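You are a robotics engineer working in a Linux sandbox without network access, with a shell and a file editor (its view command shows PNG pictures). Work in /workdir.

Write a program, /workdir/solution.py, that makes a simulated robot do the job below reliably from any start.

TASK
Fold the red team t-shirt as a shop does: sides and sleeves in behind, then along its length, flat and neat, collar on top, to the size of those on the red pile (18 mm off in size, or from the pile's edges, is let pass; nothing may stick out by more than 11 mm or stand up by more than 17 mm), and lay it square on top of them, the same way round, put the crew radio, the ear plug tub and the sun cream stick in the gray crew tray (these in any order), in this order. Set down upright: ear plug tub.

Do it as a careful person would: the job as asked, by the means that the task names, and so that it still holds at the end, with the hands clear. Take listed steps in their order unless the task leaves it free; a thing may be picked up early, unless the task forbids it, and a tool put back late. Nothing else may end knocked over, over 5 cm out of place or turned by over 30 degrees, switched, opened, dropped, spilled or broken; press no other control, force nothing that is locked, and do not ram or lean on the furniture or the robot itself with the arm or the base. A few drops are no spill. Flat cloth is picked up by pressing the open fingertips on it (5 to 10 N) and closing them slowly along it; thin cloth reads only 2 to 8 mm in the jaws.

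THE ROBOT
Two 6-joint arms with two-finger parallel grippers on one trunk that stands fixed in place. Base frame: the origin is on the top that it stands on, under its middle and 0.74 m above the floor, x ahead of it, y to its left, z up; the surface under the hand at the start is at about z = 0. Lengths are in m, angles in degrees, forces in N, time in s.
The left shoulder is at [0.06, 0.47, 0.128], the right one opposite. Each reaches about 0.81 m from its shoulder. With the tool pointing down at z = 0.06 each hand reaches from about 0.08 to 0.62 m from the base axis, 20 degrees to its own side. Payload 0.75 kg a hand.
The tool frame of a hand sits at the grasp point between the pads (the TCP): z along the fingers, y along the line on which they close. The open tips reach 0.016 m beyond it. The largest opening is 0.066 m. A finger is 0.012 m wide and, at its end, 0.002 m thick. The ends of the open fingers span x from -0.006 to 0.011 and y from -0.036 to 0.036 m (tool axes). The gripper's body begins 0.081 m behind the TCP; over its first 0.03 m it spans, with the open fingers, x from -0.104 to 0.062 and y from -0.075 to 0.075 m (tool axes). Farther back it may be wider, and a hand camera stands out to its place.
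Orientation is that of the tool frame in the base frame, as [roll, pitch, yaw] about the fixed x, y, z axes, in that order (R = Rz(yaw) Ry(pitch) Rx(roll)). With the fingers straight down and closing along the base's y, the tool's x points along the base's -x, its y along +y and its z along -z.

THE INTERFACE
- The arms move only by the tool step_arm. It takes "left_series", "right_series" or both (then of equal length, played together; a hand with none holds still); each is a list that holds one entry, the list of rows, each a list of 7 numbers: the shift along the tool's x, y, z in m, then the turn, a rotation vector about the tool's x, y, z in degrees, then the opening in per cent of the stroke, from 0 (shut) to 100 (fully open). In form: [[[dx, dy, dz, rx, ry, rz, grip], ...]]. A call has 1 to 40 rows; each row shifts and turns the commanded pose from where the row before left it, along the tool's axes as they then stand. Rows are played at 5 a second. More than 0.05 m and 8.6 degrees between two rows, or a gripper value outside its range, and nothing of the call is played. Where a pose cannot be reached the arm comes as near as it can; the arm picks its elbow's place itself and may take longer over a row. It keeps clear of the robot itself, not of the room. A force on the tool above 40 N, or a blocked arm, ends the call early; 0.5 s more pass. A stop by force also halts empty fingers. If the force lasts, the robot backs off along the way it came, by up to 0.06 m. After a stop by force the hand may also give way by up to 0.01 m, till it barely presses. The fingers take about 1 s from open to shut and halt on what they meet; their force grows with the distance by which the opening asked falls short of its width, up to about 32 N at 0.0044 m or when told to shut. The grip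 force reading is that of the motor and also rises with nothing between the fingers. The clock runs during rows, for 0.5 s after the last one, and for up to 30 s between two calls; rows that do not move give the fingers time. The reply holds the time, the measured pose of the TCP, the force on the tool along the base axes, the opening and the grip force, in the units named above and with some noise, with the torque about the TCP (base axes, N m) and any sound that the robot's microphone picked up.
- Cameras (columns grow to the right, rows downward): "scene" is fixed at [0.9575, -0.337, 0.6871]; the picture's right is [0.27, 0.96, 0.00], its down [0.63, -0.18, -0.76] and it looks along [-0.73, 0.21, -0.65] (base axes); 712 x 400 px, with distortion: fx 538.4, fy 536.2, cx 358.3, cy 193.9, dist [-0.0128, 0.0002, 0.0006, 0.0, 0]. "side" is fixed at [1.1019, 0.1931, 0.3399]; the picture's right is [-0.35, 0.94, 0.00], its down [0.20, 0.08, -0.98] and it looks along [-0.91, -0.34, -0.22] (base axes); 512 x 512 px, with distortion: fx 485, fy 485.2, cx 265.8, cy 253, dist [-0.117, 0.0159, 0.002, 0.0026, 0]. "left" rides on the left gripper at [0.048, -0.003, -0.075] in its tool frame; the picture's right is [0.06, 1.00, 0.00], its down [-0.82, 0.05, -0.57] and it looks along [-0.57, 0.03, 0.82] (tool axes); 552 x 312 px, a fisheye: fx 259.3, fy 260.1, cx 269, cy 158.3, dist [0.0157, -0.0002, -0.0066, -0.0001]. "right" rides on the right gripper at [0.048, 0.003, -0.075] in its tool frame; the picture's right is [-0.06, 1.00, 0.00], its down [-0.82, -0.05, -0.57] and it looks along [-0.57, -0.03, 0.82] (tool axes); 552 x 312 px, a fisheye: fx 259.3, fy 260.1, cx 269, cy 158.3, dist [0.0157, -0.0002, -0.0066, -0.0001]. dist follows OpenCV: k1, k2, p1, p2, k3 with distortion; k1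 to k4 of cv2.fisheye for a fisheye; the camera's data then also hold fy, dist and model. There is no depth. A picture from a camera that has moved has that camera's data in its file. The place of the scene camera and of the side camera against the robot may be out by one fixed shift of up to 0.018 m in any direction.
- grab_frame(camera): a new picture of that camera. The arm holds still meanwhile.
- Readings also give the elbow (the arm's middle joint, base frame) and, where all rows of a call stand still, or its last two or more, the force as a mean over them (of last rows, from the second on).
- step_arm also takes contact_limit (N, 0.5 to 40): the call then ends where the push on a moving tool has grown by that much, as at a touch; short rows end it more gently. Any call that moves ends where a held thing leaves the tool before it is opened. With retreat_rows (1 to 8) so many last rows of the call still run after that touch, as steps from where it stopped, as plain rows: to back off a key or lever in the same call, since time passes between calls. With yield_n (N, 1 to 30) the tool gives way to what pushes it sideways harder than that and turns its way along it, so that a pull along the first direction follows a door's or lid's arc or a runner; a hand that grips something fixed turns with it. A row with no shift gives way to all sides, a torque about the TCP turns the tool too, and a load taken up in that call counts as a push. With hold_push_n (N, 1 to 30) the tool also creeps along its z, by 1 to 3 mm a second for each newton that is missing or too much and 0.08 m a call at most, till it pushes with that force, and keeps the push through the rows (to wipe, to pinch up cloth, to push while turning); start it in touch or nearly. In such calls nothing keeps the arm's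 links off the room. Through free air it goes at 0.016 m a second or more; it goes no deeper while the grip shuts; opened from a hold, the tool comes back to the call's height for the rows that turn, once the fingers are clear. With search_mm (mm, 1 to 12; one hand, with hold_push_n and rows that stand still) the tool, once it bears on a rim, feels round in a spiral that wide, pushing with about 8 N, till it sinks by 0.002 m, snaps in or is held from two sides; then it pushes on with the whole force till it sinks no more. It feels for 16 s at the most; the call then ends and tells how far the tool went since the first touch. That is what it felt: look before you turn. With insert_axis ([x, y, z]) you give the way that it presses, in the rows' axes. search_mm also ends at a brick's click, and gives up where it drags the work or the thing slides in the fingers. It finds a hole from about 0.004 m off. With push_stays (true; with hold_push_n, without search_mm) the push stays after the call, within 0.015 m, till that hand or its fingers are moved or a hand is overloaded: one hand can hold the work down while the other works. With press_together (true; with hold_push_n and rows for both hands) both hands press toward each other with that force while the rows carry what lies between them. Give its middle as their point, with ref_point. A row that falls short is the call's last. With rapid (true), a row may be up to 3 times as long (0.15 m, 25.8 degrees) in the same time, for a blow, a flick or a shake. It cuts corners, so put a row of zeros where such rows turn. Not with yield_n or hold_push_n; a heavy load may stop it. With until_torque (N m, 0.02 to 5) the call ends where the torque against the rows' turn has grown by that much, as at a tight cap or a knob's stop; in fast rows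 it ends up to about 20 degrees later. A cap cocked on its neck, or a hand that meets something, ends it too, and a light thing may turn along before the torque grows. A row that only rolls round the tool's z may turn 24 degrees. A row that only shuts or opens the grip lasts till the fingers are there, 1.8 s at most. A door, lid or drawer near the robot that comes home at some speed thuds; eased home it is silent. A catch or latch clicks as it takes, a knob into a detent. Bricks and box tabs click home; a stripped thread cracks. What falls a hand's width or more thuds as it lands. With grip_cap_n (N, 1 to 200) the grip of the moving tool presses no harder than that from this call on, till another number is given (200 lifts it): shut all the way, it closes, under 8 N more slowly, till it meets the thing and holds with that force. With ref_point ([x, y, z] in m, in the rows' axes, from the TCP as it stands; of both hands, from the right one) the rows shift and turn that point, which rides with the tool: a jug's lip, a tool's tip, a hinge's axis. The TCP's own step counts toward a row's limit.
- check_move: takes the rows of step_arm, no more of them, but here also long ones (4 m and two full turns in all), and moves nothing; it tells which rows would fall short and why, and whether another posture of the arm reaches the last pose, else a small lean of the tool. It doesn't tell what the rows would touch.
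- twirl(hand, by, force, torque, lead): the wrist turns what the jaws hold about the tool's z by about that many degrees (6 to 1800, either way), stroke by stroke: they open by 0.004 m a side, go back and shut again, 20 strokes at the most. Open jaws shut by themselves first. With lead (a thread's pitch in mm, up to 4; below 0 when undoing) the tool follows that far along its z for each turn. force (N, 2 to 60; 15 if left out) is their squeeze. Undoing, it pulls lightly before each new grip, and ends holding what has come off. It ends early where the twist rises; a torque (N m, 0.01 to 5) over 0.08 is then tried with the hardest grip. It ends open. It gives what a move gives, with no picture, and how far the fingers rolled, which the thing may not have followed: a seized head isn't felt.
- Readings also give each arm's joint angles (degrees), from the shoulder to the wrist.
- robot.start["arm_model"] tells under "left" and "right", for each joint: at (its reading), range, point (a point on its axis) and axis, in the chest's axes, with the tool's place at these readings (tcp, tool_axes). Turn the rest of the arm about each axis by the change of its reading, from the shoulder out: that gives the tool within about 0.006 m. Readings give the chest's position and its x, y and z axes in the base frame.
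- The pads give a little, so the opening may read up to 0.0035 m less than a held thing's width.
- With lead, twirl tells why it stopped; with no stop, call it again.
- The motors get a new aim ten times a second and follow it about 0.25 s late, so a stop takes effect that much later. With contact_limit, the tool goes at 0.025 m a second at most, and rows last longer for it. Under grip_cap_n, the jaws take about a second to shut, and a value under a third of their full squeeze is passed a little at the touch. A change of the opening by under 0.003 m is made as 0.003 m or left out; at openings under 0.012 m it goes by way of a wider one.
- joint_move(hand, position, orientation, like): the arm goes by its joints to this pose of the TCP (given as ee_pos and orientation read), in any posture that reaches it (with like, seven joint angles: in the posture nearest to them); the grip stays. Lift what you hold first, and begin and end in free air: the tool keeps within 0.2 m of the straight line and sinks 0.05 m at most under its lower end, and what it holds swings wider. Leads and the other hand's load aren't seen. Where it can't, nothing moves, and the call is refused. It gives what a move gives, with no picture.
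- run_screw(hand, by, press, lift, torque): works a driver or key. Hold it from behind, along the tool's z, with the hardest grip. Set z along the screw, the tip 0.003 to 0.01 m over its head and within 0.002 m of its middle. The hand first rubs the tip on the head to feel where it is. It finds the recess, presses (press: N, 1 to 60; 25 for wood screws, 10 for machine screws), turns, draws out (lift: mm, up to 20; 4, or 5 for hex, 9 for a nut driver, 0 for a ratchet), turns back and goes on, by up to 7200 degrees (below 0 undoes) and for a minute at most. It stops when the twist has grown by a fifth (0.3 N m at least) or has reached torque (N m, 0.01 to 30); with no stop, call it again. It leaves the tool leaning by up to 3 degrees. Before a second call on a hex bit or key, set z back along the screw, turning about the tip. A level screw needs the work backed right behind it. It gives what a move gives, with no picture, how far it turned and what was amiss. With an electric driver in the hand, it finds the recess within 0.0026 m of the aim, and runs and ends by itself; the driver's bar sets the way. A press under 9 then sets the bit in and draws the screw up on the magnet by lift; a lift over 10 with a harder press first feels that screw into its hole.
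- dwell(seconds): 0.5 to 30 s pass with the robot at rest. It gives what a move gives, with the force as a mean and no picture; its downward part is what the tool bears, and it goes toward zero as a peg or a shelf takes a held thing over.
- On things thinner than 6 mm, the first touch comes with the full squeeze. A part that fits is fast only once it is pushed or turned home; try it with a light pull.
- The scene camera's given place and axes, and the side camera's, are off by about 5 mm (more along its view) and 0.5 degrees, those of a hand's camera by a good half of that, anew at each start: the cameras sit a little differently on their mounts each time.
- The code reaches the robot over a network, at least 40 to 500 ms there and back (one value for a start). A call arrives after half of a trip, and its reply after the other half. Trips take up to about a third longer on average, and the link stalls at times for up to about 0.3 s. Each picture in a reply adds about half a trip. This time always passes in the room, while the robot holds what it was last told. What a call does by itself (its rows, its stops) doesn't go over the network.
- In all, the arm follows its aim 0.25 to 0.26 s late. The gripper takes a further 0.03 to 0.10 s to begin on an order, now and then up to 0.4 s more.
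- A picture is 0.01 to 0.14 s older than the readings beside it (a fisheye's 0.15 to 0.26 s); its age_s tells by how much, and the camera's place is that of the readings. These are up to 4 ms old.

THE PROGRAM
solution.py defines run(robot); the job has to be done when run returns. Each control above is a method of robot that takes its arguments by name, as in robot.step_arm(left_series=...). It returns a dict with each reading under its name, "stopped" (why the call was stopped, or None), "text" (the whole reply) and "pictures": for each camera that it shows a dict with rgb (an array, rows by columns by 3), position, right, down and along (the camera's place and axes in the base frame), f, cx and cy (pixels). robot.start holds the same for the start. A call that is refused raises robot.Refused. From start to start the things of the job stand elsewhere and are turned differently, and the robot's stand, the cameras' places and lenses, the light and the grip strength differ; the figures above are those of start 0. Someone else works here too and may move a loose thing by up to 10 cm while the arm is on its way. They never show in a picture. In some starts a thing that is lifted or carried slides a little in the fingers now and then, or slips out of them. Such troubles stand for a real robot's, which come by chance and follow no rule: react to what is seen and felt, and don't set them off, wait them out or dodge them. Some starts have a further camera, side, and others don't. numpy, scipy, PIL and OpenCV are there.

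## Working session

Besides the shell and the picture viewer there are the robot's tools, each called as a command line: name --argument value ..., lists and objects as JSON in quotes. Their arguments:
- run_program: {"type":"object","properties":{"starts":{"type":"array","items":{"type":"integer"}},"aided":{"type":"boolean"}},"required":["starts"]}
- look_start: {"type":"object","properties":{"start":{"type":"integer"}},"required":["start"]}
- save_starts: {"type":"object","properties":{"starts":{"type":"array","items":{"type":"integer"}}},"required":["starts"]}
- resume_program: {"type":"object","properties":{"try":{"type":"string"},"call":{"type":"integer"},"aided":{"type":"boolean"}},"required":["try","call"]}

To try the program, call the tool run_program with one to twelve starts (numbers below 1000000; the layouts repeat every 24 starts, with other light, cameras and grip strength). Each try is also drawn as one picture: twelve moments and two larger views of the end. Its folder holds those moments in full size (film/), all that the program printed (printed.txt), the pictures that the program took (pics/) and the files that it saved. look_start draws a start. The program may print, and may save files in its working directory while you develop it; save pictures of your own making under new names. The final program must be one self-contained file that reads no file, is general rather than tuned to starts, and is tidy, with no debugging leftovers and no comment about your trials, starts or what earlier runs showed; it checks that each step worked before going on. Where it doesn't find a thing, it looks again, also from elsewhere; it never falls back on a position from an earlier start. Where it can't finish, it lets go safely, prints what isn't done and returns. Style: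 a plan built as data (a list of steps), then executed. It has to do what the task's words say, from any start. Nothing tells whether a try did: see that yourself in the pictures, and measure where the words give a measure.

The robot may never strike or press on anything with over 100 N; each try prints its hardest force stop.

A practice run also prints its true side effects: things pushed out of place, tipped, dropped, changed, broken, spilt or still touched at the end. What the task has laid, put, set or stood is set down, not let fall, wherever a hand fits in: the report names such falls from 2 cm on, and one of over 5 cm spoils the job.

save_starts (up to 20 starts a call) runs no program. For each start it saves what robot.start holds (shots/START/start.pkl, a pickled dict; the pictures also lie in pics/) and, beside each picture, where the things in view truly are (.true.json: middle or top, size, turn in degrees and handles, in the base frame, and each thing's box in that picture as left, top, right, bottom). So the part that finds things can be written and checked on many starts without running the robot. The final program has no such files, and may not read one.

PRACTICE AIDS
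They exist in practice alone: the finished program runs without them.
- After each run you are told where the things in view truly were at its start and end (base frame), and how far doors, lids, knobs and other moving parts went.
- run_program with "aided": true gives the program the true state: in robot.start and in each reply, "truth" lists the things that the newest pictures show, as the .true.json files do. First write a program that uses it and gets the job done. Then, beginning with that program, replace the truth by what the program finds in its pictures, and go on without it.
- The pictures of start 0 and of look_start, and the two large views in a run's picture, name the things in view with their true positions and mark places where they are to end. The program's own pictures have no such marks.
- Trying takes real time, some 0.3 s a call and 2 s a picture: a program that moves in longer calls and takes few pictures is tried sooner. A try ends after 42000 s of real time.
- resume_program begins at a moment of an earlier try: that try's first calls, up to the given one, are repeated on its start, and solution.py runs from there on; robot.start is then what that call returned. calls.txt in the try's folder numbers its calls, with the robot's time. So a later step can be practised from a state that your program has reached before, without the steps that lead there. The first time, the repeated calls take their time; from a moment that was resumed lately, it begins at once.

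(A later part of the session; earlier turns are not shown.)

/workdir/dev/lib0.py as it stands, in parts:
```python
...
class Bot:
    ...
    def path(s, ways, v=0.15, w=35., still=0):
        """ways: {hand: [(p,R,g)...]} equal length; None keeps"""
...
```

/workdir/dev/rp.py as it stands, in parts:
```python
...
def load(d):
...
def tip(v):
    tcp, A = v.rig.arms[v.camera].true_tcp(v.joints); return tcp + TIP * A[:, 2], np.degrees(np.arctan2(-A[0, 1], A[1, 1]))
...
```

View /workdir/view/fu145.png

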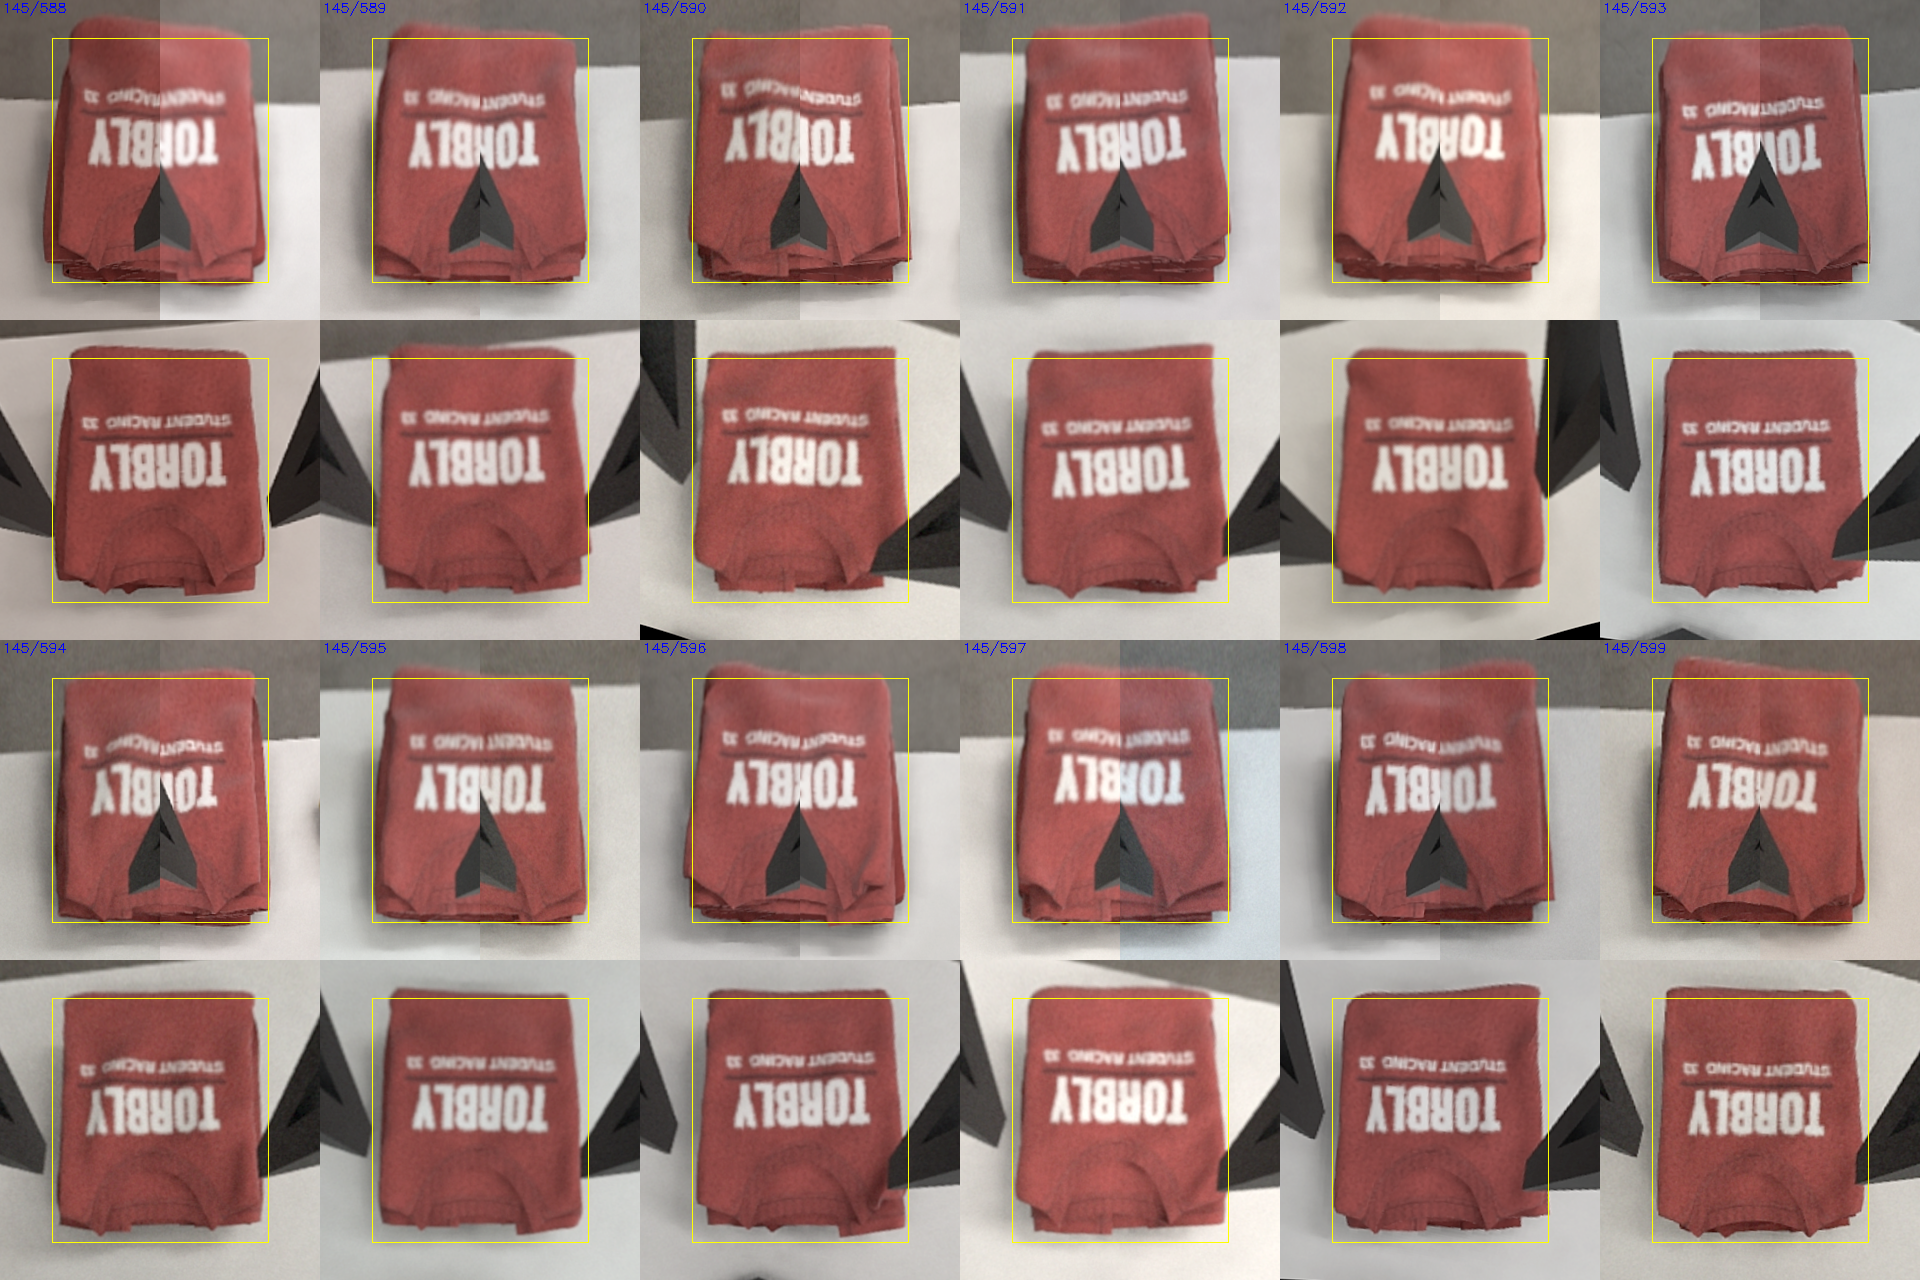

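View /workdir/view/zn.png

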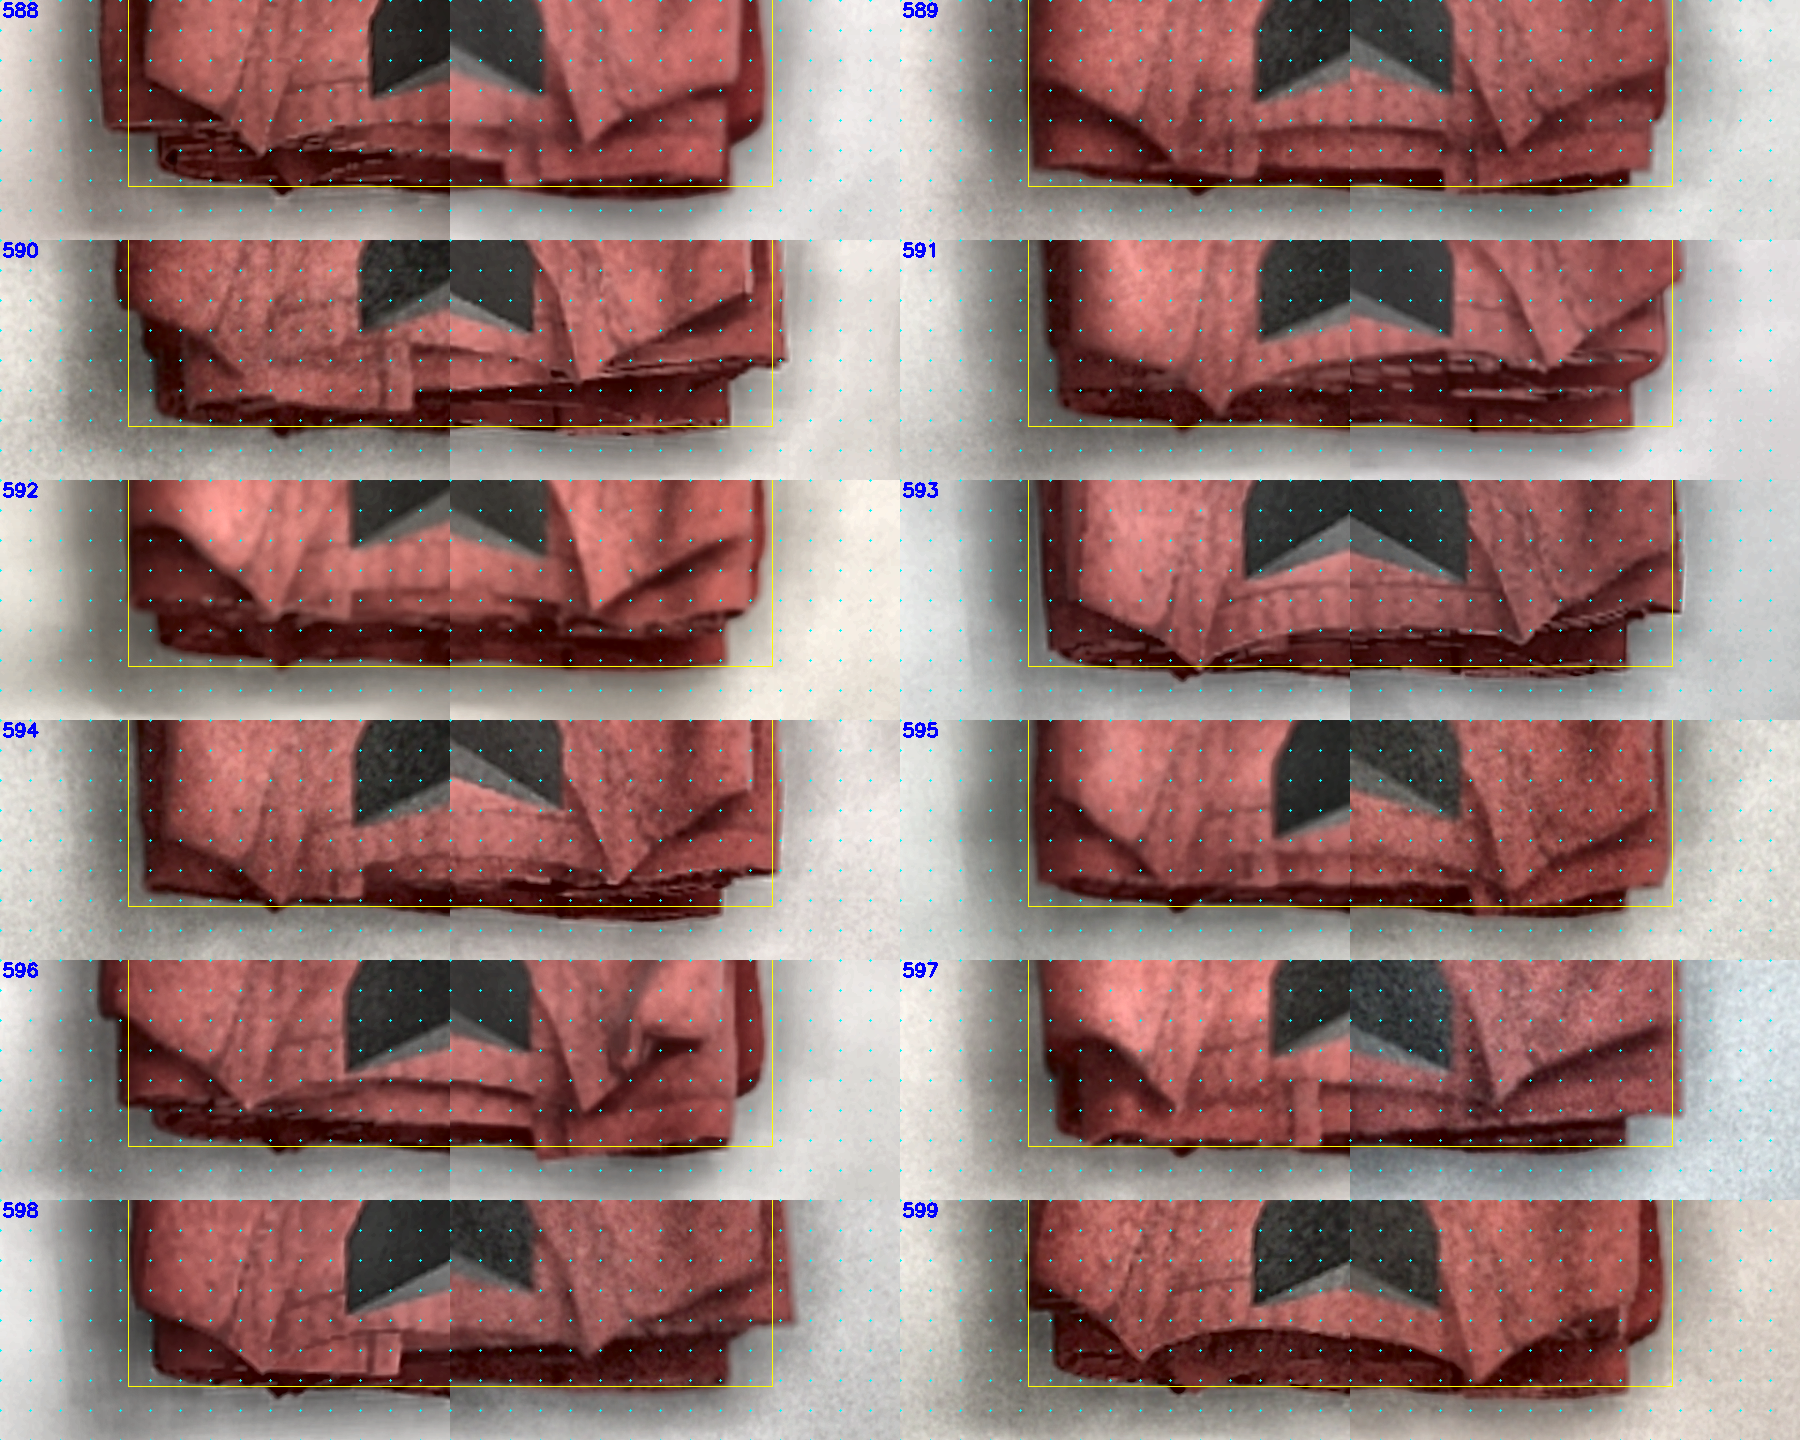

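```bash
cd /workdir; ls runs/145_start596/pics | grep png | tail -60 | tr '\n' ' '; cat > dev/ht.py <<'E'
# ht.py run [starts]: height map of the finished shirt by stereo between the two looks after smoothing
import sys; sys.path.insert(0,'/workdir/dev')
from rp import *
from tl import top
d=glob.glob(f'/workdir/runs/{sys.argv[1]}_start{sys.argv[2]}')[0]
rig,views=load(d)
pairs=[(a,b) for a,b in zip(views,views[1:]) if a.camera=='left' and b.camera=='right' and b.n==a.n+1 and abs(tip(a)[1]-tip(b)[1])<8 and abs(tip(a)[0][2]-.2)<.012 and a.n>100]
lv=[v for v in views if v.camera=='left' and v.n>pairs[-1][1].n]
ims=[cv2.resize(v.picture['rgb'][:,:,::-1],None,fx=1.5,fy=1.5,interpolation=cv2.INTER_CUBIC) for v in (*pairs[0],*pairs[-1],lv[0],lv[-1])]
cv2.imwrite('/workdir/view/ht.png',np.vstack([np.hstack(ims[i:i+2]) for i in (0,2,4)]))
E
OMP_NUM_THREADS=1 python3 dev/ht.py 145 596
```

```text
065_right.png 066_scene.png 077_left.png 078_right.png 081_right.png 082_left.png 083_scene.png 094_left.png 095_right.png 097_left.png 098_right.png 099_scene.png 108_left.png 109_right.png 112_left.png 118_left.png 124_left.png 130_left.png 136_left.png 142_left.png 148_left.png 154_left.png 157_left.png 158_right.png 159_scene.png 163_left.png 164_right.png 169_left.png 170_right.png 181_left.png 182_right.png 191_left.png 199_left.png 207_left.png 213_left.png 218_left.png 224_left.png 230_left.png 235_left.png 238_right.png 241_right.png 244_right.png 247_right.png 249_right.png 255_right.png 258_right.png 261_right.png 263_right.png 266_right.png 268_right.png 275_right.png 277_right.png 280_right.png 282_right.png 285_right.png 287_right.png 294_right.png 296_right.png 298_right.png 300_right.png 
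```

View /workdir/view/ht.png

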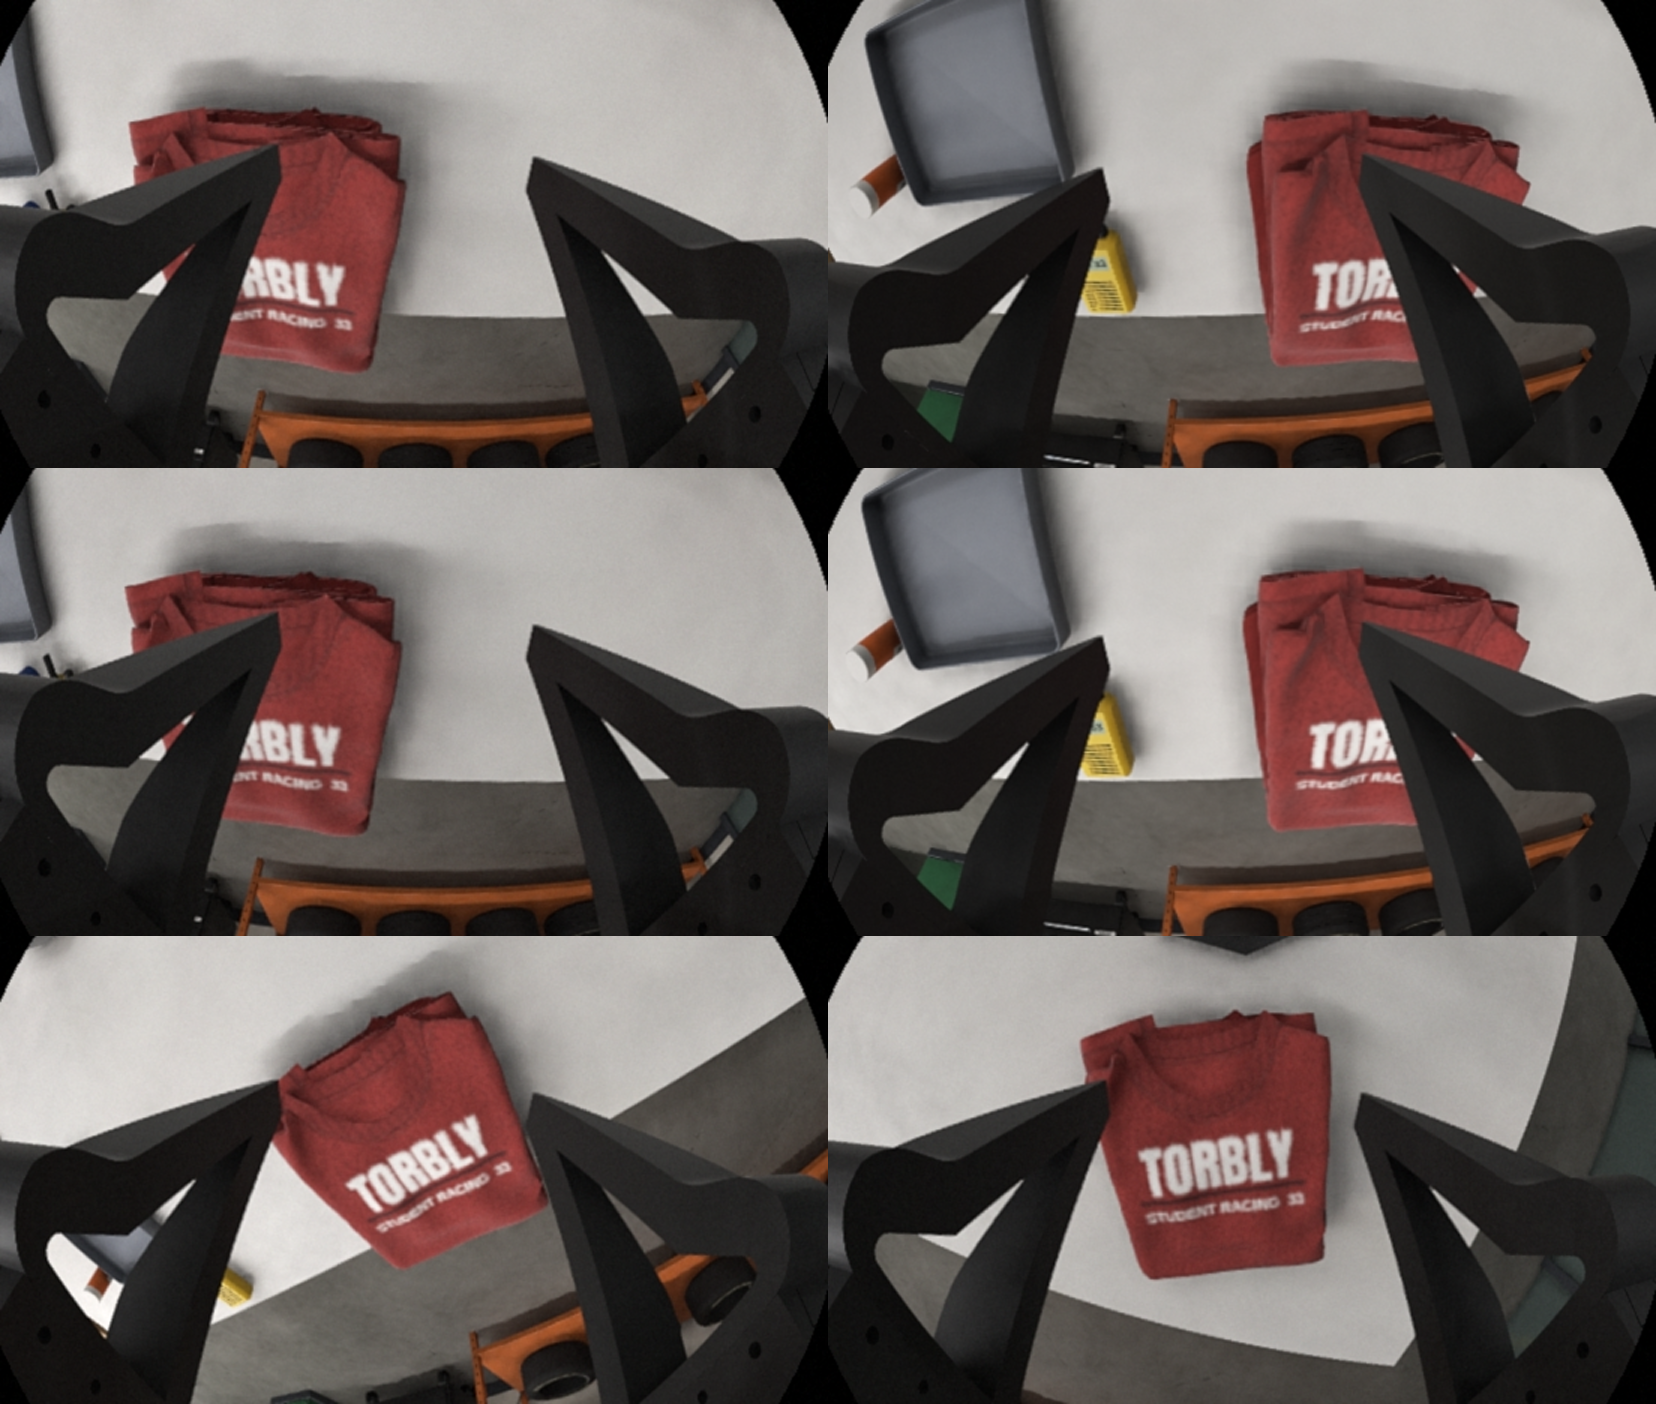

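run_program --starts '[600,601,602,603,604,605,606,607,608,609,610,611]'

```text
start 600: the program ran to its end; ended at 542 s after 263 calls; force stops 0; side effects: none; picture: runs/146_start600/film.png
truly, at the start (base frame, m): red team t-shirt middle [0.321, 0.1, 0.002], its own corners (two of the hem, then the upper outer ends) [[0.581, -0.082, 0.002], [0.581, 0.282, 0.003], [0.194, 0.374, 0.003], [0.194, -0.174, 0.003]], the middle of its top edge [0.097, 0.1, 0.002], 100% lying open; crew radio middle [0.506, -0.208, 0.015], turned 96.0 degrees; gray crew tray top [0.335, -0.3, 0.004], turned 90.0 degrees; ear plug tub middle [0.49, -0.286, 0.023], turned 103.0 degrees; sun cream stick middle [0.475, -0.392, 0.035], turned 111.0 degrees; folded team t-shirt middle [0.342, 0.545, 0.031], turned 118.0 degrees; folded team t-shirt middle [0.346, 0.542, 0.01], turned 116.0 degrees; gray crew tray middle [0.335, -0.3, 0.015], turned 90.0 degrees
truly, at the end (base frame, m): red team t-shirt middle [0.355, 0.556, 0.052], its own corners (two of the hem, then the upper outer ends) [[0.258, 0.473, 0.05], [0.233, 0.527, 0.052], [0.355, 0.485, 0.054], [0.29, 0.6, 0.051]], the middle of its top edge [0.252, 0.505, 0.049], 26% lying open; crew radio middle [0.32, -0.269, 0.019], turned 91.0 degrees; gray crew tray top [0.335, -0.3, 0.004], turned 90.0 degrees; ear plug tub middle [0.378, -0.344, 0.027], turned 62.0 degrees; sun cream stick middle [0.289, -0.348, 0.039], turned 121.0 degrees; gray crew tray middle [0.335, -0.3, 0.015], turned 90.0 degrees; folded team t-shirt middle [0.339, 0.549, 0.031], turned 118.0 degrees; folded team t-shirt middle [0.339, 0.551, 0.01], turned 117.0 degrees

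start 601: the program ran to its end; ended at 506 s after 260 calls; force stops 0; side effects: none; picture: runs/146_start601/film.png
truly, at the start (base frame, m): red team t-shirt middle [0.321, 0.05, 0.002], its own corners (two of the hem, then the upper outer ends) [[0.581, -0.132, 0.002], [0.581, 0.232, 0.003], [0.194, 0.324, 0.003], [0.194, -0.224, 0.003]], the middle of its top edge [0.097, 0.05, 0.002], 100% lying open; crew radio middle [0.417, -0.208, 0.015], turned 77.0 degrees; gray crew tray top [0.335, -0.35, 0.004], turned 90.0 degrees; ear plug tub middle [0.501, -0.335, 0.023], turned 73.0 degrees; sun cream stick middle [0.539, -0.415, 0.035], turned 76.0 degrees; folded team t-shirt middle [0.359, 0.49, 0.031], turned 91.0 degrees; folded team t-shirt middle [0.362, 0.486, 0.01], turned 89.0 degrees; gray crew tray middle [0.335, -0.35, 0.015], turned 90.0 degrees
truly, at the end (base frame, m): red team t-shirt middle [0.365, 0.491, 0.052], its own corners (two of the hem, then the upper outer ends) [[0.246, 0.444, 0.054], [0.237, 0.494, 0.053], [0.33, 0.423, 0.056], [0.314, 0.549, 0.051]], the middle of its top edge [0.249, 0.484, 0.052], 27% lying open; crew radio middle [0.319, -0.32, 0.019], turned 90.0 degrees; gray crew tray top [0.335, -0.35, 0.004], turned 90.0 degrees; ear plug tub middle [0.377, -0.398, 0.027], turned 112.0 degrees; sun cream stick middle [0.289, -0.4, 0.039], turned 98.0 degrees; folded team t-shirt middle [0.354, 0.49, 0.031], turned 100.0 degrees; folded team t-shirt middle [0.349, 0.482, 0.01], turned 99.0 degrees; gray crew tray middle [0.335, -0.35, 0.015], turned 90.0 degrees

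start 602: the program ran to its end; ended at 457 s after 253 calls; force stops 0; side effects: none; picture: runs/146_start602/film.png
truly, at the start (base frame, m): red team t-shirt middle [0.321, 0.0, 0.002], its own corners (two of the hem, then the upper outer ends) [[0.581, -0.182, 0.002], [0.581, 0.182, 0.003], [0.194, 0.274, 0.003], [0.194, -0.274, 0.003]], the middle of its top edge [0.097, 0.0, 0.002], 100% lying open; crew radio middle [0.384, -0.236, 0.015], turned 80.0 degrees; gray crew tray top [0.335, -0.4, 0.004], turned 90.0 degrees; ear plug tub middle [0.477, -0.397, 0.023], turned 66.0 degrees; sun cream stick middle [0.53, -0.316, 0.035], turned 85.0 degrees; folded team t-shirt middle [0.406, 0.4, 0.031], turned 89.0 degrees; folded team t-shirt middle [0.409, 0.398, 0.01], turned 87.0 degrees; gray crew tray middle [0.335, -0.4, 0.015], turned 90.0 degrees
truly, at the end (base frame, m): red team t-shirt middle [0.408, 0.404, 0.053], its own corners (two of the hem, then the upper outer ends) [[0.283, 0.346, 0.05], [0.279, 0.429, 0.052], [0.378, 0.333, 0.055], [0.375, 0.474, 0.051]], the middle of its top edge [0.294, 0.4, 0.048], 27% lying open; crew radio middle [0.318, -0.372, 0.019], turned 90.0 degrees; gray crew tray top [0.335, -0.4, 0.004], turned 90.0 degrees; ear plug tub middle [0.376, -0.449, 0.027], turned 106.0 degrees; sun cream stick middle [0.289, -0.451, 0.039], turned 95.0 degrees; folded team t-shirt middle [0.404, 0.409, 0.031], turned 92.0 degrees; folded team t-shirt middle [0.4, 0.407, 0.01], turned 91.0 degrees; gray crew tray middle [0.335, -0.4, 0.015], turned 90.0 degrees

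start 603: the program ran to its end; ended at 524 s after 268 calls; force stops 0; side effects: none; picture: runs/146_start603/film.png
truly, at the start (base frame, m): red team t-shirt middle [0.321, 0.1, 0.002], its own corners (two of the hem, then the upper outer ends) [[0.581, -0.082, 0.002], [0.581, 0.282, 0.003], [0.194, 0.374, 0.003], [0.194, -0.174, 0.003]], the middle of its top edge [0.097, 0.1, 0.002], 100% lying open; crew radio middle [0.499, -0.222, 0.015], turned 85.0 degrees; gray crew tray top [0.335, -0.3, 0.004], turned 90.0 degrees; ear plug tub middle [0.527, -0.3, 0.023], turned 117.0 degrees; sun cream stick middle [0.49, -0.369, 0.035], turned 118.0 degrees; gray crew tray middle [0.335, -0.3, 0.015], turned 90.0 degrees
truly, at the end (base frame, m): red team t-shirt middle [0.418, 0.475, 0.052], its own corners (two of the hem, then the upper outer ends) [[0.29, 0.442, 0.052], [0.292, 0.516, 0.052], [0.374, 0.403, 0.055], [0.383, 0.53, 0.051]], the middle of its top edge [0.306, 0.492, 0.048], 27% lying open; crew radio middle [0.32, -0.268, 0.019], turned 90.0 degrees; gray crew tray top [0.335, -0.3, 0.004], turned 90.0 degrees; ear plug tub middle [0.376, -0.344, 0.027], turned 56.0 degrees; sun cream stick middle [0.289, -0.348, 0.039], turned 121.0 degrees; gray crew tray middle [0.335, -0.3, 0.015], turned 90.0 degrees; folded team t-shirt middle [0.409, 0.476, 0.031], turned 89.0 degrees; folded team t-shirt middle [0.407, 0.476, 0.01], turned 88.0 degrees
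sun cream stick: it has slid in the fingers; trying again

start 604: the program ran to its end; ended at 575 s after 279 calls; force stops 0; side effects: none; picture: runs/146_start604/film.png
truly, at the start (base frame, m): red team t-shirt middle [0.321, 0.05, 0.002], its own corners (two of the hem, then the upper outer ends) [[0.581, -0.132, 0.002], [0.581, 0.232, 0.003], [0.194, 0.324, 0.003], [0.194, -0.224, 0.003]], the middle of its top edge [0.097, 0.05, 0.002], 100% lying open; crew radio middle [0.504, -0.226, 0.015], turned 84.0 degrees; gray crew tray top [0.335, -0.35, 0.004], turned 90.0 degrees; ear plug tub middle [0.504, -0.359, 0.023], turned 110.0 degrees; sun cream stick middle [0.48, -0.448, 0.035], turned 98.0 degrees; gray crew tray middle [0.335, -0.35, 0.015], turned 90.0 degrees
truly, at the end (base frame, m): red team t-shirt middle [0.402, 0.489, 0.052], its own corners (two of the hem, then the upper outer ends) [[0.276, 0.465, 0.055], [0.284, 0.54, 0.052], [0.351, 0.437, 0.059], [0.37, 0.557, 0.051]], the middle of its top edge [0.29, 0.515, 0.05], 27% lying open; crew radio middle [0.319, -0.32, 0.019], turned 90.0 degrees; gray crew tray top [0.335, -0.35, 0.004], turned 90.0 degrees; ear plug tub middle [0.378, -0.394, 0.027], turned 151.0 degrees; sun cream stick middle [0.289, -0.398, 0.039], turned 108.0 degrees; folded team t-shirt middle [0.391, 0.489, 0.031], turned 83.0 degrees; gray crew tray middle [0.335, -0.35, 0.015], turned 90.0 degrees; folded team t-shirt middle [0.39, 0.496, 0.01], turned 81.0 degrees

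start 605: the program ran to its end; ended at 529 s after 252 calls; force stops 0; side effects: none; picture: runs/146_start605/film.png
truly, at the start (base frame, m): red team t-shirt middle [0.321, 0.05, 0.002], its own corners (two of the hem, then the upper outer ends) [[0.581, -0.132, 0.002], [0.581, 0.232, 0.003], [0.194, 0.324, 0.003], [0.194, -0.224, 0.003]], the middle of its top edge [0.097, 0.05, 0.002], 100% lying open; crew radio middle [0.503, -0.244, 0.015], turned 109.0 degrees; gray crew tray top [0.335, -0.35, 0.004], turned 90.0 degrees; ear plug tub middle [0.556, -0.337, 0.023], turned 82.0 degrees; sun cream stick middle [0.512, -0.41, 0.035], turned 86.0 degrees; gray crew tray middle [0.335, -0.35, 0.015], turned 90.0 degrees
truly, at the end (base frame, m): red team t-shirt middle [0.392, 0.48, 0.052], its own corners (two of the hem, then the upper outer ends) [[0.276, 0.426, 0.051], [0.262, 0.521, 0.05], [0.359, 0.401, 0.055], [0.357, 0.533, 0.051]], the middle of its top edge [0.272, 0.473, 0.05], 28% lying open; crew radio middle [0.319, -0.317, 0.019], turned 90.0 degrees; gray crew tray top [0.335, -0.35, 0.004], turned 90.0 degrees; ear plug tub middle [0.377, -0.397, 0.027], turned 122.0 degrees; sun cream stick middle [0.289, -0.399, 0.039], turned 96.0 degrees; folded team t-shirt middle [0.384, 0.48, 0.031], turned 97.0 degrees; gray crew tray middle [0.335, -0.35, 0.015], turned 90.0 degrees; folded team t-shirt middle [0.379, 0.475, 0.01], turned 95.0 degrees

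start 606: the program ran to its end; ended at 467 s after 272 calls; force stops 0; side effects: none; picture: runs/146_start606/film.png
truly, at the start (base frame, m): red team t-shirt middle [0.321, 0.05, 0.002], its own corners (two of the hem, then the upper outer ends) [[0.581, -0.132, 0.002], [0.581, 0.232, 0.003], [0.194, 0.324, 0.003], [0.194, -0.224, 0.003]], the middle of its top edge [0.097, 0.05, 0.002], 100% lying open; crew radio middle [0.505, -0.224, 0.015], turned 74.0 degrees; gray crew tray top [0.335, -0.35, 0.004], turned 90.0 degrees; ear plug tub middle [0.508, -0.324, 0.023], turned 78.0 degrees; sun cream stick middle [0.516, -0.421, 0.035], turned 109.0 degrees; folded team t-shirt middle [0.322, 0.493, 0.031], turned 117.0 degrees; folded team t-shirt middle [0.325, 0.491, 0.01], turned 115.0 degrees; gray crew tray middle [0.335, -0.35, 0.015], turned 90.0 degrees
truly, at the end (base frame, m): red team t-shirt middle [0.324, 0.506, 0.051], its own corners (two of the hem, then the upper outer ends) [[0.228, 0.41, 0.046], [0.194, 0.479, 0.051], [0.327, 0.422, 0.056], [0.261, 0.539, 0.051]], the middle of its top edge [0.226, 0.454, 0.049], 28% lying open; crew radio middle [0.317, -0.319, 0.019], turned 90.0 degrees; gray crew tray top [0.335, -0.35, 0.004], turned 90.0 degrees; ear plug tub middle [0.376, -0.394, 0.027], turned 118.0 degrees; sun cream stick middle [0.288, -0.398, 0.039], turned 119.0 degrees; folded team t-shirt middle [0.328, 0.496, 0.031], turned 118.0 degrees; folded team t-shirt middle [0.32, 0.487, 0.01], turned 120.0 degrees; gray crew tray middle [0.335, -0.35, 0.015], turned 90.0 degrees
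Not done: smooth the shirt flat and square on the pile (the shirt does not lie square on the pile)

start 607: the program ran to its end; ended at 446 s after 256 calls; force stops 0; side effects: none; picture: runs/146_start607/film.png
truly, at the start (base frame, m): red team t-shirt middle [0.371, 0.05, 0.002], its own corners (two of the hem, then the upper outer ends) [[0.631, -0.132, 0.002], [0.631, 0.232, 0.003], [0.244, 0.324, 0.003], [0.244, -0.224, 0.003]], the middle of its top edge [0.147, 0.05, 0.002], 100% lying open; crew radio middle [0.572, -0.248, 0.015], turned 88.0 degrees; gray crew tray top [0.385, -0.35, 0.004], turned 90.0 degrees; ear plug tub middle [0.521, -0.332, 0.023], turned 91.0 degrees; sun cream stick middle [0.578, -0.406, 0.035], turned 102.0 degrees; folded team t-shirt middle [0.373, 0.471, 0.031], turned 110.0 degrees; folded team t-shirt middle [0.375, 0.464, 0.01], turned 108.0 degrees; gray crew tray middle [0.385, -0.35, 0.015], turned 90.0 degrees
truly, at the end (base frame, m): red team t-shirt middle [0.373, 0.478, 0.052], its own corners (two of the hem, then the upper outer ends) [[0.277, 0.377, 0.052], [0.235, 0.487, 0.05], [0.353, 0.408, 0.056], [0.321, 0.516, 0.051]], the middle of its top edge [0.263, 0.441, 0.049], 29% lying open; crew radio middle [0.368, -0.317, 0.019], turned 90.0 degrees; gray crew tray top [0.385, -0.35, 0.004], turned 90.0 degrees; ear plug tub middle [0.425, -0.394, 0.027], turned 130.0 degrees; sun cream stick middle [0.337, -0.398, 0.039], turned 112.0 degrees; folded team t-shirt middle [0.362, 0.474, 0.031], turned 109.0 degrees; folded team t-shirt middle [0.363, 0.469, 0.01], turned 108.0 degrees; gray crew tray middle [0.385, -0.35, 0.015], turned 90.0 degrees

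start 608: the program ran to its end; ended at 470 s after 265 calls; force stops 0; side effects: none; picture: runs/146_start608/film.png
truly, at the start (base frame, m): red team t-shirt middle [0.321, 0.05, 0.002], its own corners (two of the hem, then the upper outer ends) [[0.581, -0.132, 0.002], [0.581, 0.232, 0.003], [0.194, 0.324, 0.003], [0.194, -0.224, 0.003]], the middle of its top edge [0.097, 0.05, 0.002], 100% lying open; crew radio middle [0.502, -0.259, 0.015], turned 82.0 degrees; gray crew tray top [0.335, -0.35, 0.004], turned 90.0 degrees; ear plug tub middle [0.541, -0.353, 0.023], turned 69.0 degrees; sun cream stick middle [0.482, -0.428, 0.035], turned 88.0 degrees; folded team t-shirt middle [0.359, 0.476, 0.031], turned 70.0 degrees; folded team t-shirt middle [0.36, 0.47, 0.01], turned 67.0 degrees; gray crew tray middle [0.335, -0.35, 0.015], turned 90.0 degrees
truly, at the end (base frame, m): red team t-shirt middle [0.356, 0.479, 0.053], its own corners (two of the hem, then the upper outer ends) [[0.227, 0.474, 0.051], [0.244, 0.525, 0.055], [0.285, 0.434, 0.058], [0.332, 0.552, 0.051]], the middle of its top edge [0.247, 0.506, 0.05], 26% lying open; crew radio middle [0.319, -0.318, 0.019], turned 90.0 degrees; gray crew tray top [0.335, -0.35, 0.004], turned 90.0 degrees; ear plug tub middle [0.375, -0.395, 0.027], turned 30.0 degrees; sun cream stick middle [0.289, -0.399, 0.039], turned 99.0 degrees; folded team t-shirt middle [0.352, 0.48, 0.031], turned 77.0 degrees; folded team t-shirt middle [0.351, 0.487, 0.01], turned 76.0 degrees; gray crew tray middle [0.335, -0.35, 0.015], turned 90.0 degrees

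start 609: the program ran to its end; ended at 481 s after 273 calls; force stops 0; side effects: none; picture: runs/146_start609/film.png
truly, at the start (base frame, m): red team t-shirt middle [0.371, 0.1, 0.002], its own corners (two of the hem, then the upper outer ends) [[0.631, -0.082, 0.002], [0.631, 0.282, 0.003], [0.244, 0.374, 0.003], [0.244, -0.174, 0.003]], the middle of its top edge [0.147, 0.1, 0.002], 100% lying open; crew radio middle [0.572, -0.193, 0.015], turned 92.0 degrees; gray crew tray top [0.385, -0.3, 0.004], turned 90.0 degrees; ear plug tub middle [0.528, -0.337, 0.023], turned 80.0 degrees; sun cream stick middle [0.548, -0.406, 0.035], turned 70.0 degrees; gray crew tray middle [0.385, -0.3, 0.015], turned 90.0 degrees
truly, at the end (base frame, m): red team t-shirt middle [0.377, 0.533, 0.053], its own corners (two of the hem, then the upper outer ends) [[0.243, 0.519, 0.049], [0.271, 0.596, 0.054], [0.318, 0.483, 0.055], [0.356, 0.596, 0.05]], the middle of its top edge [0.272, 0.581, 0.053], 26% lying open; crew radio middle [0.368, -0.269, 0.019], turned 90.0 degrees; gray crew tray top [0.385, -0.3, 0.004], turned 90.0 degrees; ear plug tub middle [0.426, -0.344, 0.027], turned 73.0 degrees; sun cream stick middle [0.337, -0.346, 0.039], turned 109.0 degrees; folded team t-shirt middle [0.366, 0.527, 0.031], turned 76.0 degrees; gray crew tray middle [0.385, -0.3, 0.015], turned 90.0 degrees; folded team t-shirt middle [0.36, 0.534, 0.01], turned 75.0 degrees
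ear plug tub: it has been moved; trying again

start 610: the program ran to its end; ended at 527 s after 271 calls; force stops 0; side effects: none; picture: runs/146_start610/film.png
truly, at the start (base frame, m): red team t-shirt middle [0.321, 0.05, 0.002], its own corners (two of the hem, then the upper outer ends) [[0.581, -0.132, 0.002], [0.581, 0.232, 0.003], [0.194, 0.324, 0.003], [0.194, -0.224, 0.003]], the middle of its top edge [0.097, 0.05, 0.002], 100% lying open; crew radio middle [0.517, -0.218, 0.015], turned 97.0 degrees; gray crew tray top [0.335, -0.35, 0.004], turned 90.0 degrees; ear plug tub middle [0.475, -0.324, 0.023], turned 108.0 degrees; sun cream stick middle [0.548, -0.419, 0.035], turned 105.0 degrees; gray crew tray middle [0.335, -0.35, 0.015], turned 90.0 degrees
truly, at the end (base frame, m): red team t-shirt middle [0.404, 0.482, 0.052], its own corners (two of the hem, then the upper outer ends) [[0.291, 0.403, 0.051], [0.267, 0.485, 0.052], [0.385, 0.407, 0.055], [0.353, 0.525, 0.051]], the middle of its top edge [0.298, 0.451, 0.048], 28% lying open; crew radio middle [0.319, -0.32, 0.019], turned 90.0 degrees; gray crew tray top [0.335, -0.35, 0.004], turned 90.0 degrees; ear plug tub middle [0.375, -0.398, 0.027], turned 98.0 degrees; sun cream stick middle [0.289, -0.399, 0.039], turned 122.0 degrees; folded team t-shirt middle [0.394, 0.48, 0.031], turned 108.0 degrees; gray crew tray middle [0.335, -0.35, 0.015], turned 90.0 degrees; folded team t-shirt middle [0.391, 0.474, 0.01], turned 108.0 degrees
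sun cream stick: it has slid in the fingers; trying again

start 611: the program ran to its end; ended at 520 s after 255 calls; force stops 0; side effects: none; picture: runs/146_start611/film.png
truly, at the start (base frame, m): red team t-shirt middle [0.321, 0.1, 0.002], its own corners (two of the hem, then the upper outer ends) [[0.581, -0.082, 0.002], [0.581, 0.282, 0.003], [0.194, 0.374, 0.003], [0.194, -0.174, 0.003]], the middle of its top edge [0.097, 0.1, 0.002], 100% lying open; crew radio middle [0.523, -0.219, 0.015], turned 91.0 degrees; gray crew tray top [0.335, -0.3, 0.004], turned 90.0 degrees; ear plug tub middle [0.53, -0.288, 0.023], turned 92.0 degrees; sun cream stick middle [0.504, -0.351, 0.035], turned 94.0 degrees; gray crew tray middle [0.335, -0.3, 0.015], turned 90.0 degrees
truly, at the end (base frame, m): red team t-shirt middle [0.424, 0.497, 0.052], its own corners (two of the hem, then the upper outer ends) [[0.309, 0.45, 0.05], [0.3, 0.513, 0.052], [0.395, 0.42, 0.056], [0.373, 0.556, 0.051]], the middle of its top edge [0.311, 0.477, 0.05], 26% lying open; crew radio middle [0.321, -0.267, 0.019], turned 91.0 degrees; gray crew tray top [0.335, -0.3, 0.004], turned 90.0 degrees; ear plug tub middle [0.374, -0.345, 0.027], turned 33.0 degrees; sun cream stick middle [0.29, -0.349, 0.039], turned 95.0 degrees; gray crew tray middle [0.335, -0.3, 0.015], turned 90.0 degrees; folded team t-shirt middle [0.414, 0.501, 0.031], turned 96.0 degrees; folded team t-shirt middle [0.41, 0.497, 0.01], turned 94.0 degrees
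```

```bash
cd /workdir; export OMP_NUM_THREADS=1; python3 dev/so.py 146; cp view/a.png view/so146.png; python3 dev/fu.py 146; cp view/a.png view/fu146.png; python3 dev/zn.py 146; python3 dev/fo.py 146
```

```text
146/600 size 252x209 fill 0.91 beyond median edge: near,far,left,right [4, 2, 4, 9]
146/601 size 248x209 fill 0.92 beyond median edge: near,far,left,right [6, 2, 6, 6]
146/602 size 250x211 fill 0.91 beyond median edge: near,far,left,right [7, 2, 4, 10]
146/603 size 246x213 fill 0.92 beyond median edge: near,far,left,right [5, 3, 7, 5]
146/604 size 247x224 fill 0.88 beyond median edge: near,far,left,right [5, 5, 15, 9]
146/605 size 255x219 fill 0.89 beyond median edge: near,far,left,right [16, 6, 7, 6]
146/606 size 247x210 fill 0.93 beyond median edge: near,far,left,right [4, 2, 2, 8]
146/607 size 250x227 fill 0.88 beyond median edge: near,far,left,right [10, 1, 11, 10]
146/608 size 249x210 fill 0.89 beyond median edge: near,far,left,right [8, 3, 11, 5]
146/609 size 248x224 fill 0.87 beyond median edge: near,far,left,right [7, 2, 14, 10]
146/610 size 252x213 fill 0.93 beyond median edge: near,far,left,right [4, 1, 3, 5]
146/611 size 248x217 fill 0.88 beyond median edge: near,far,left,right [10, 1, 7, 11]
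146/600 lay w210 | L[105,105,99] R[105,101,97] w210 fit u[-133,123] v[-104,105] seen 0.87
146/601 lay w209 | L[105,105,98] R[104,101,101] w209 fit u[-136,117] v[-101,104] seen 0.93
146/602 lay w220 | L[105,106,99] R[115,110,99] w221 fit u[-134,112] v[-115,106] seen 0.88
146/603 lay w213 | L[109,105,99] R[106,102,98] w215 fit u[-136,112] v[-102,109] seen 0.85
146/604 lay w216 | L[110,106,99] R[107,104,99] w217 fit u[-133,122] v[-104,104] seen 0.90
146/605 lay w219 | L[114,111,102] R[105,104,104] w219 fit u[-136,116] v[-104,115] seen 0.89
146/606 lay w222 | L[116,116,108] R[105,104,105] w221 fit u[-131,79] v[-103,114] seen 0.72
146/607 lay w230 | L[111,107,102] R[121,112,103] w232 fit u[-130,121] v[-108,111] seen 0.86
146/608 lay w219 | L[106,106,98] R[107,103,98] w213 fit u[-134,112] v[-101,104] seen 0.87
146/609 lay w213 | L[115,111,98] R[105,102,95] w220 fit u[-137,124] v[-100,112] seen 0.86
146/610 lay w213 | L[108,106,101] R[105,101,98] w213 fit u[-135,114] v[-105,108] seen 0.90
146/611 lay w212 | L[106,106,99] R[114,111,99] w220 fit u[-136,117] v[-107,105] seen 0.89
600 seen [3, -2] look [-1, 2] tips [[101, 65], [100, -70]]
601 seen [4, -1] look [-1, 0] tips [[100, 67], [100, -71]]
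602 seen [1, 0] look [-1, -1] tips [[97, 66], [100, -63]]
603 seen [2, -2] look [-2, -1] tips [[103, 66], [96, -69]]
604 seen [3, -1] look [0, -1] tips [[101, 66], [100, -69]]
605 seen [1, -1] look [2, -1] tips [[99, 72], [103, -76]]
606 seen [32, 32] look [26, 0] tips [[102, 64], [97, -69]]
607 seen [2, -1] look [0, 1] tips [[101, 76], [101, -67]]
608 seen [2, -1] look [-3, 0] tips [[100, 68], [97, -68]]
609 seen [5, 0] look [-1, 0] tips [[100, 61], [104, -65]]
610 seen [1, -1] look [0, 1] tips [[99, 69], [97, -69]]
611 seen [2, -3] look [0, 1] tips [[101, 71], [99, -64]]
```

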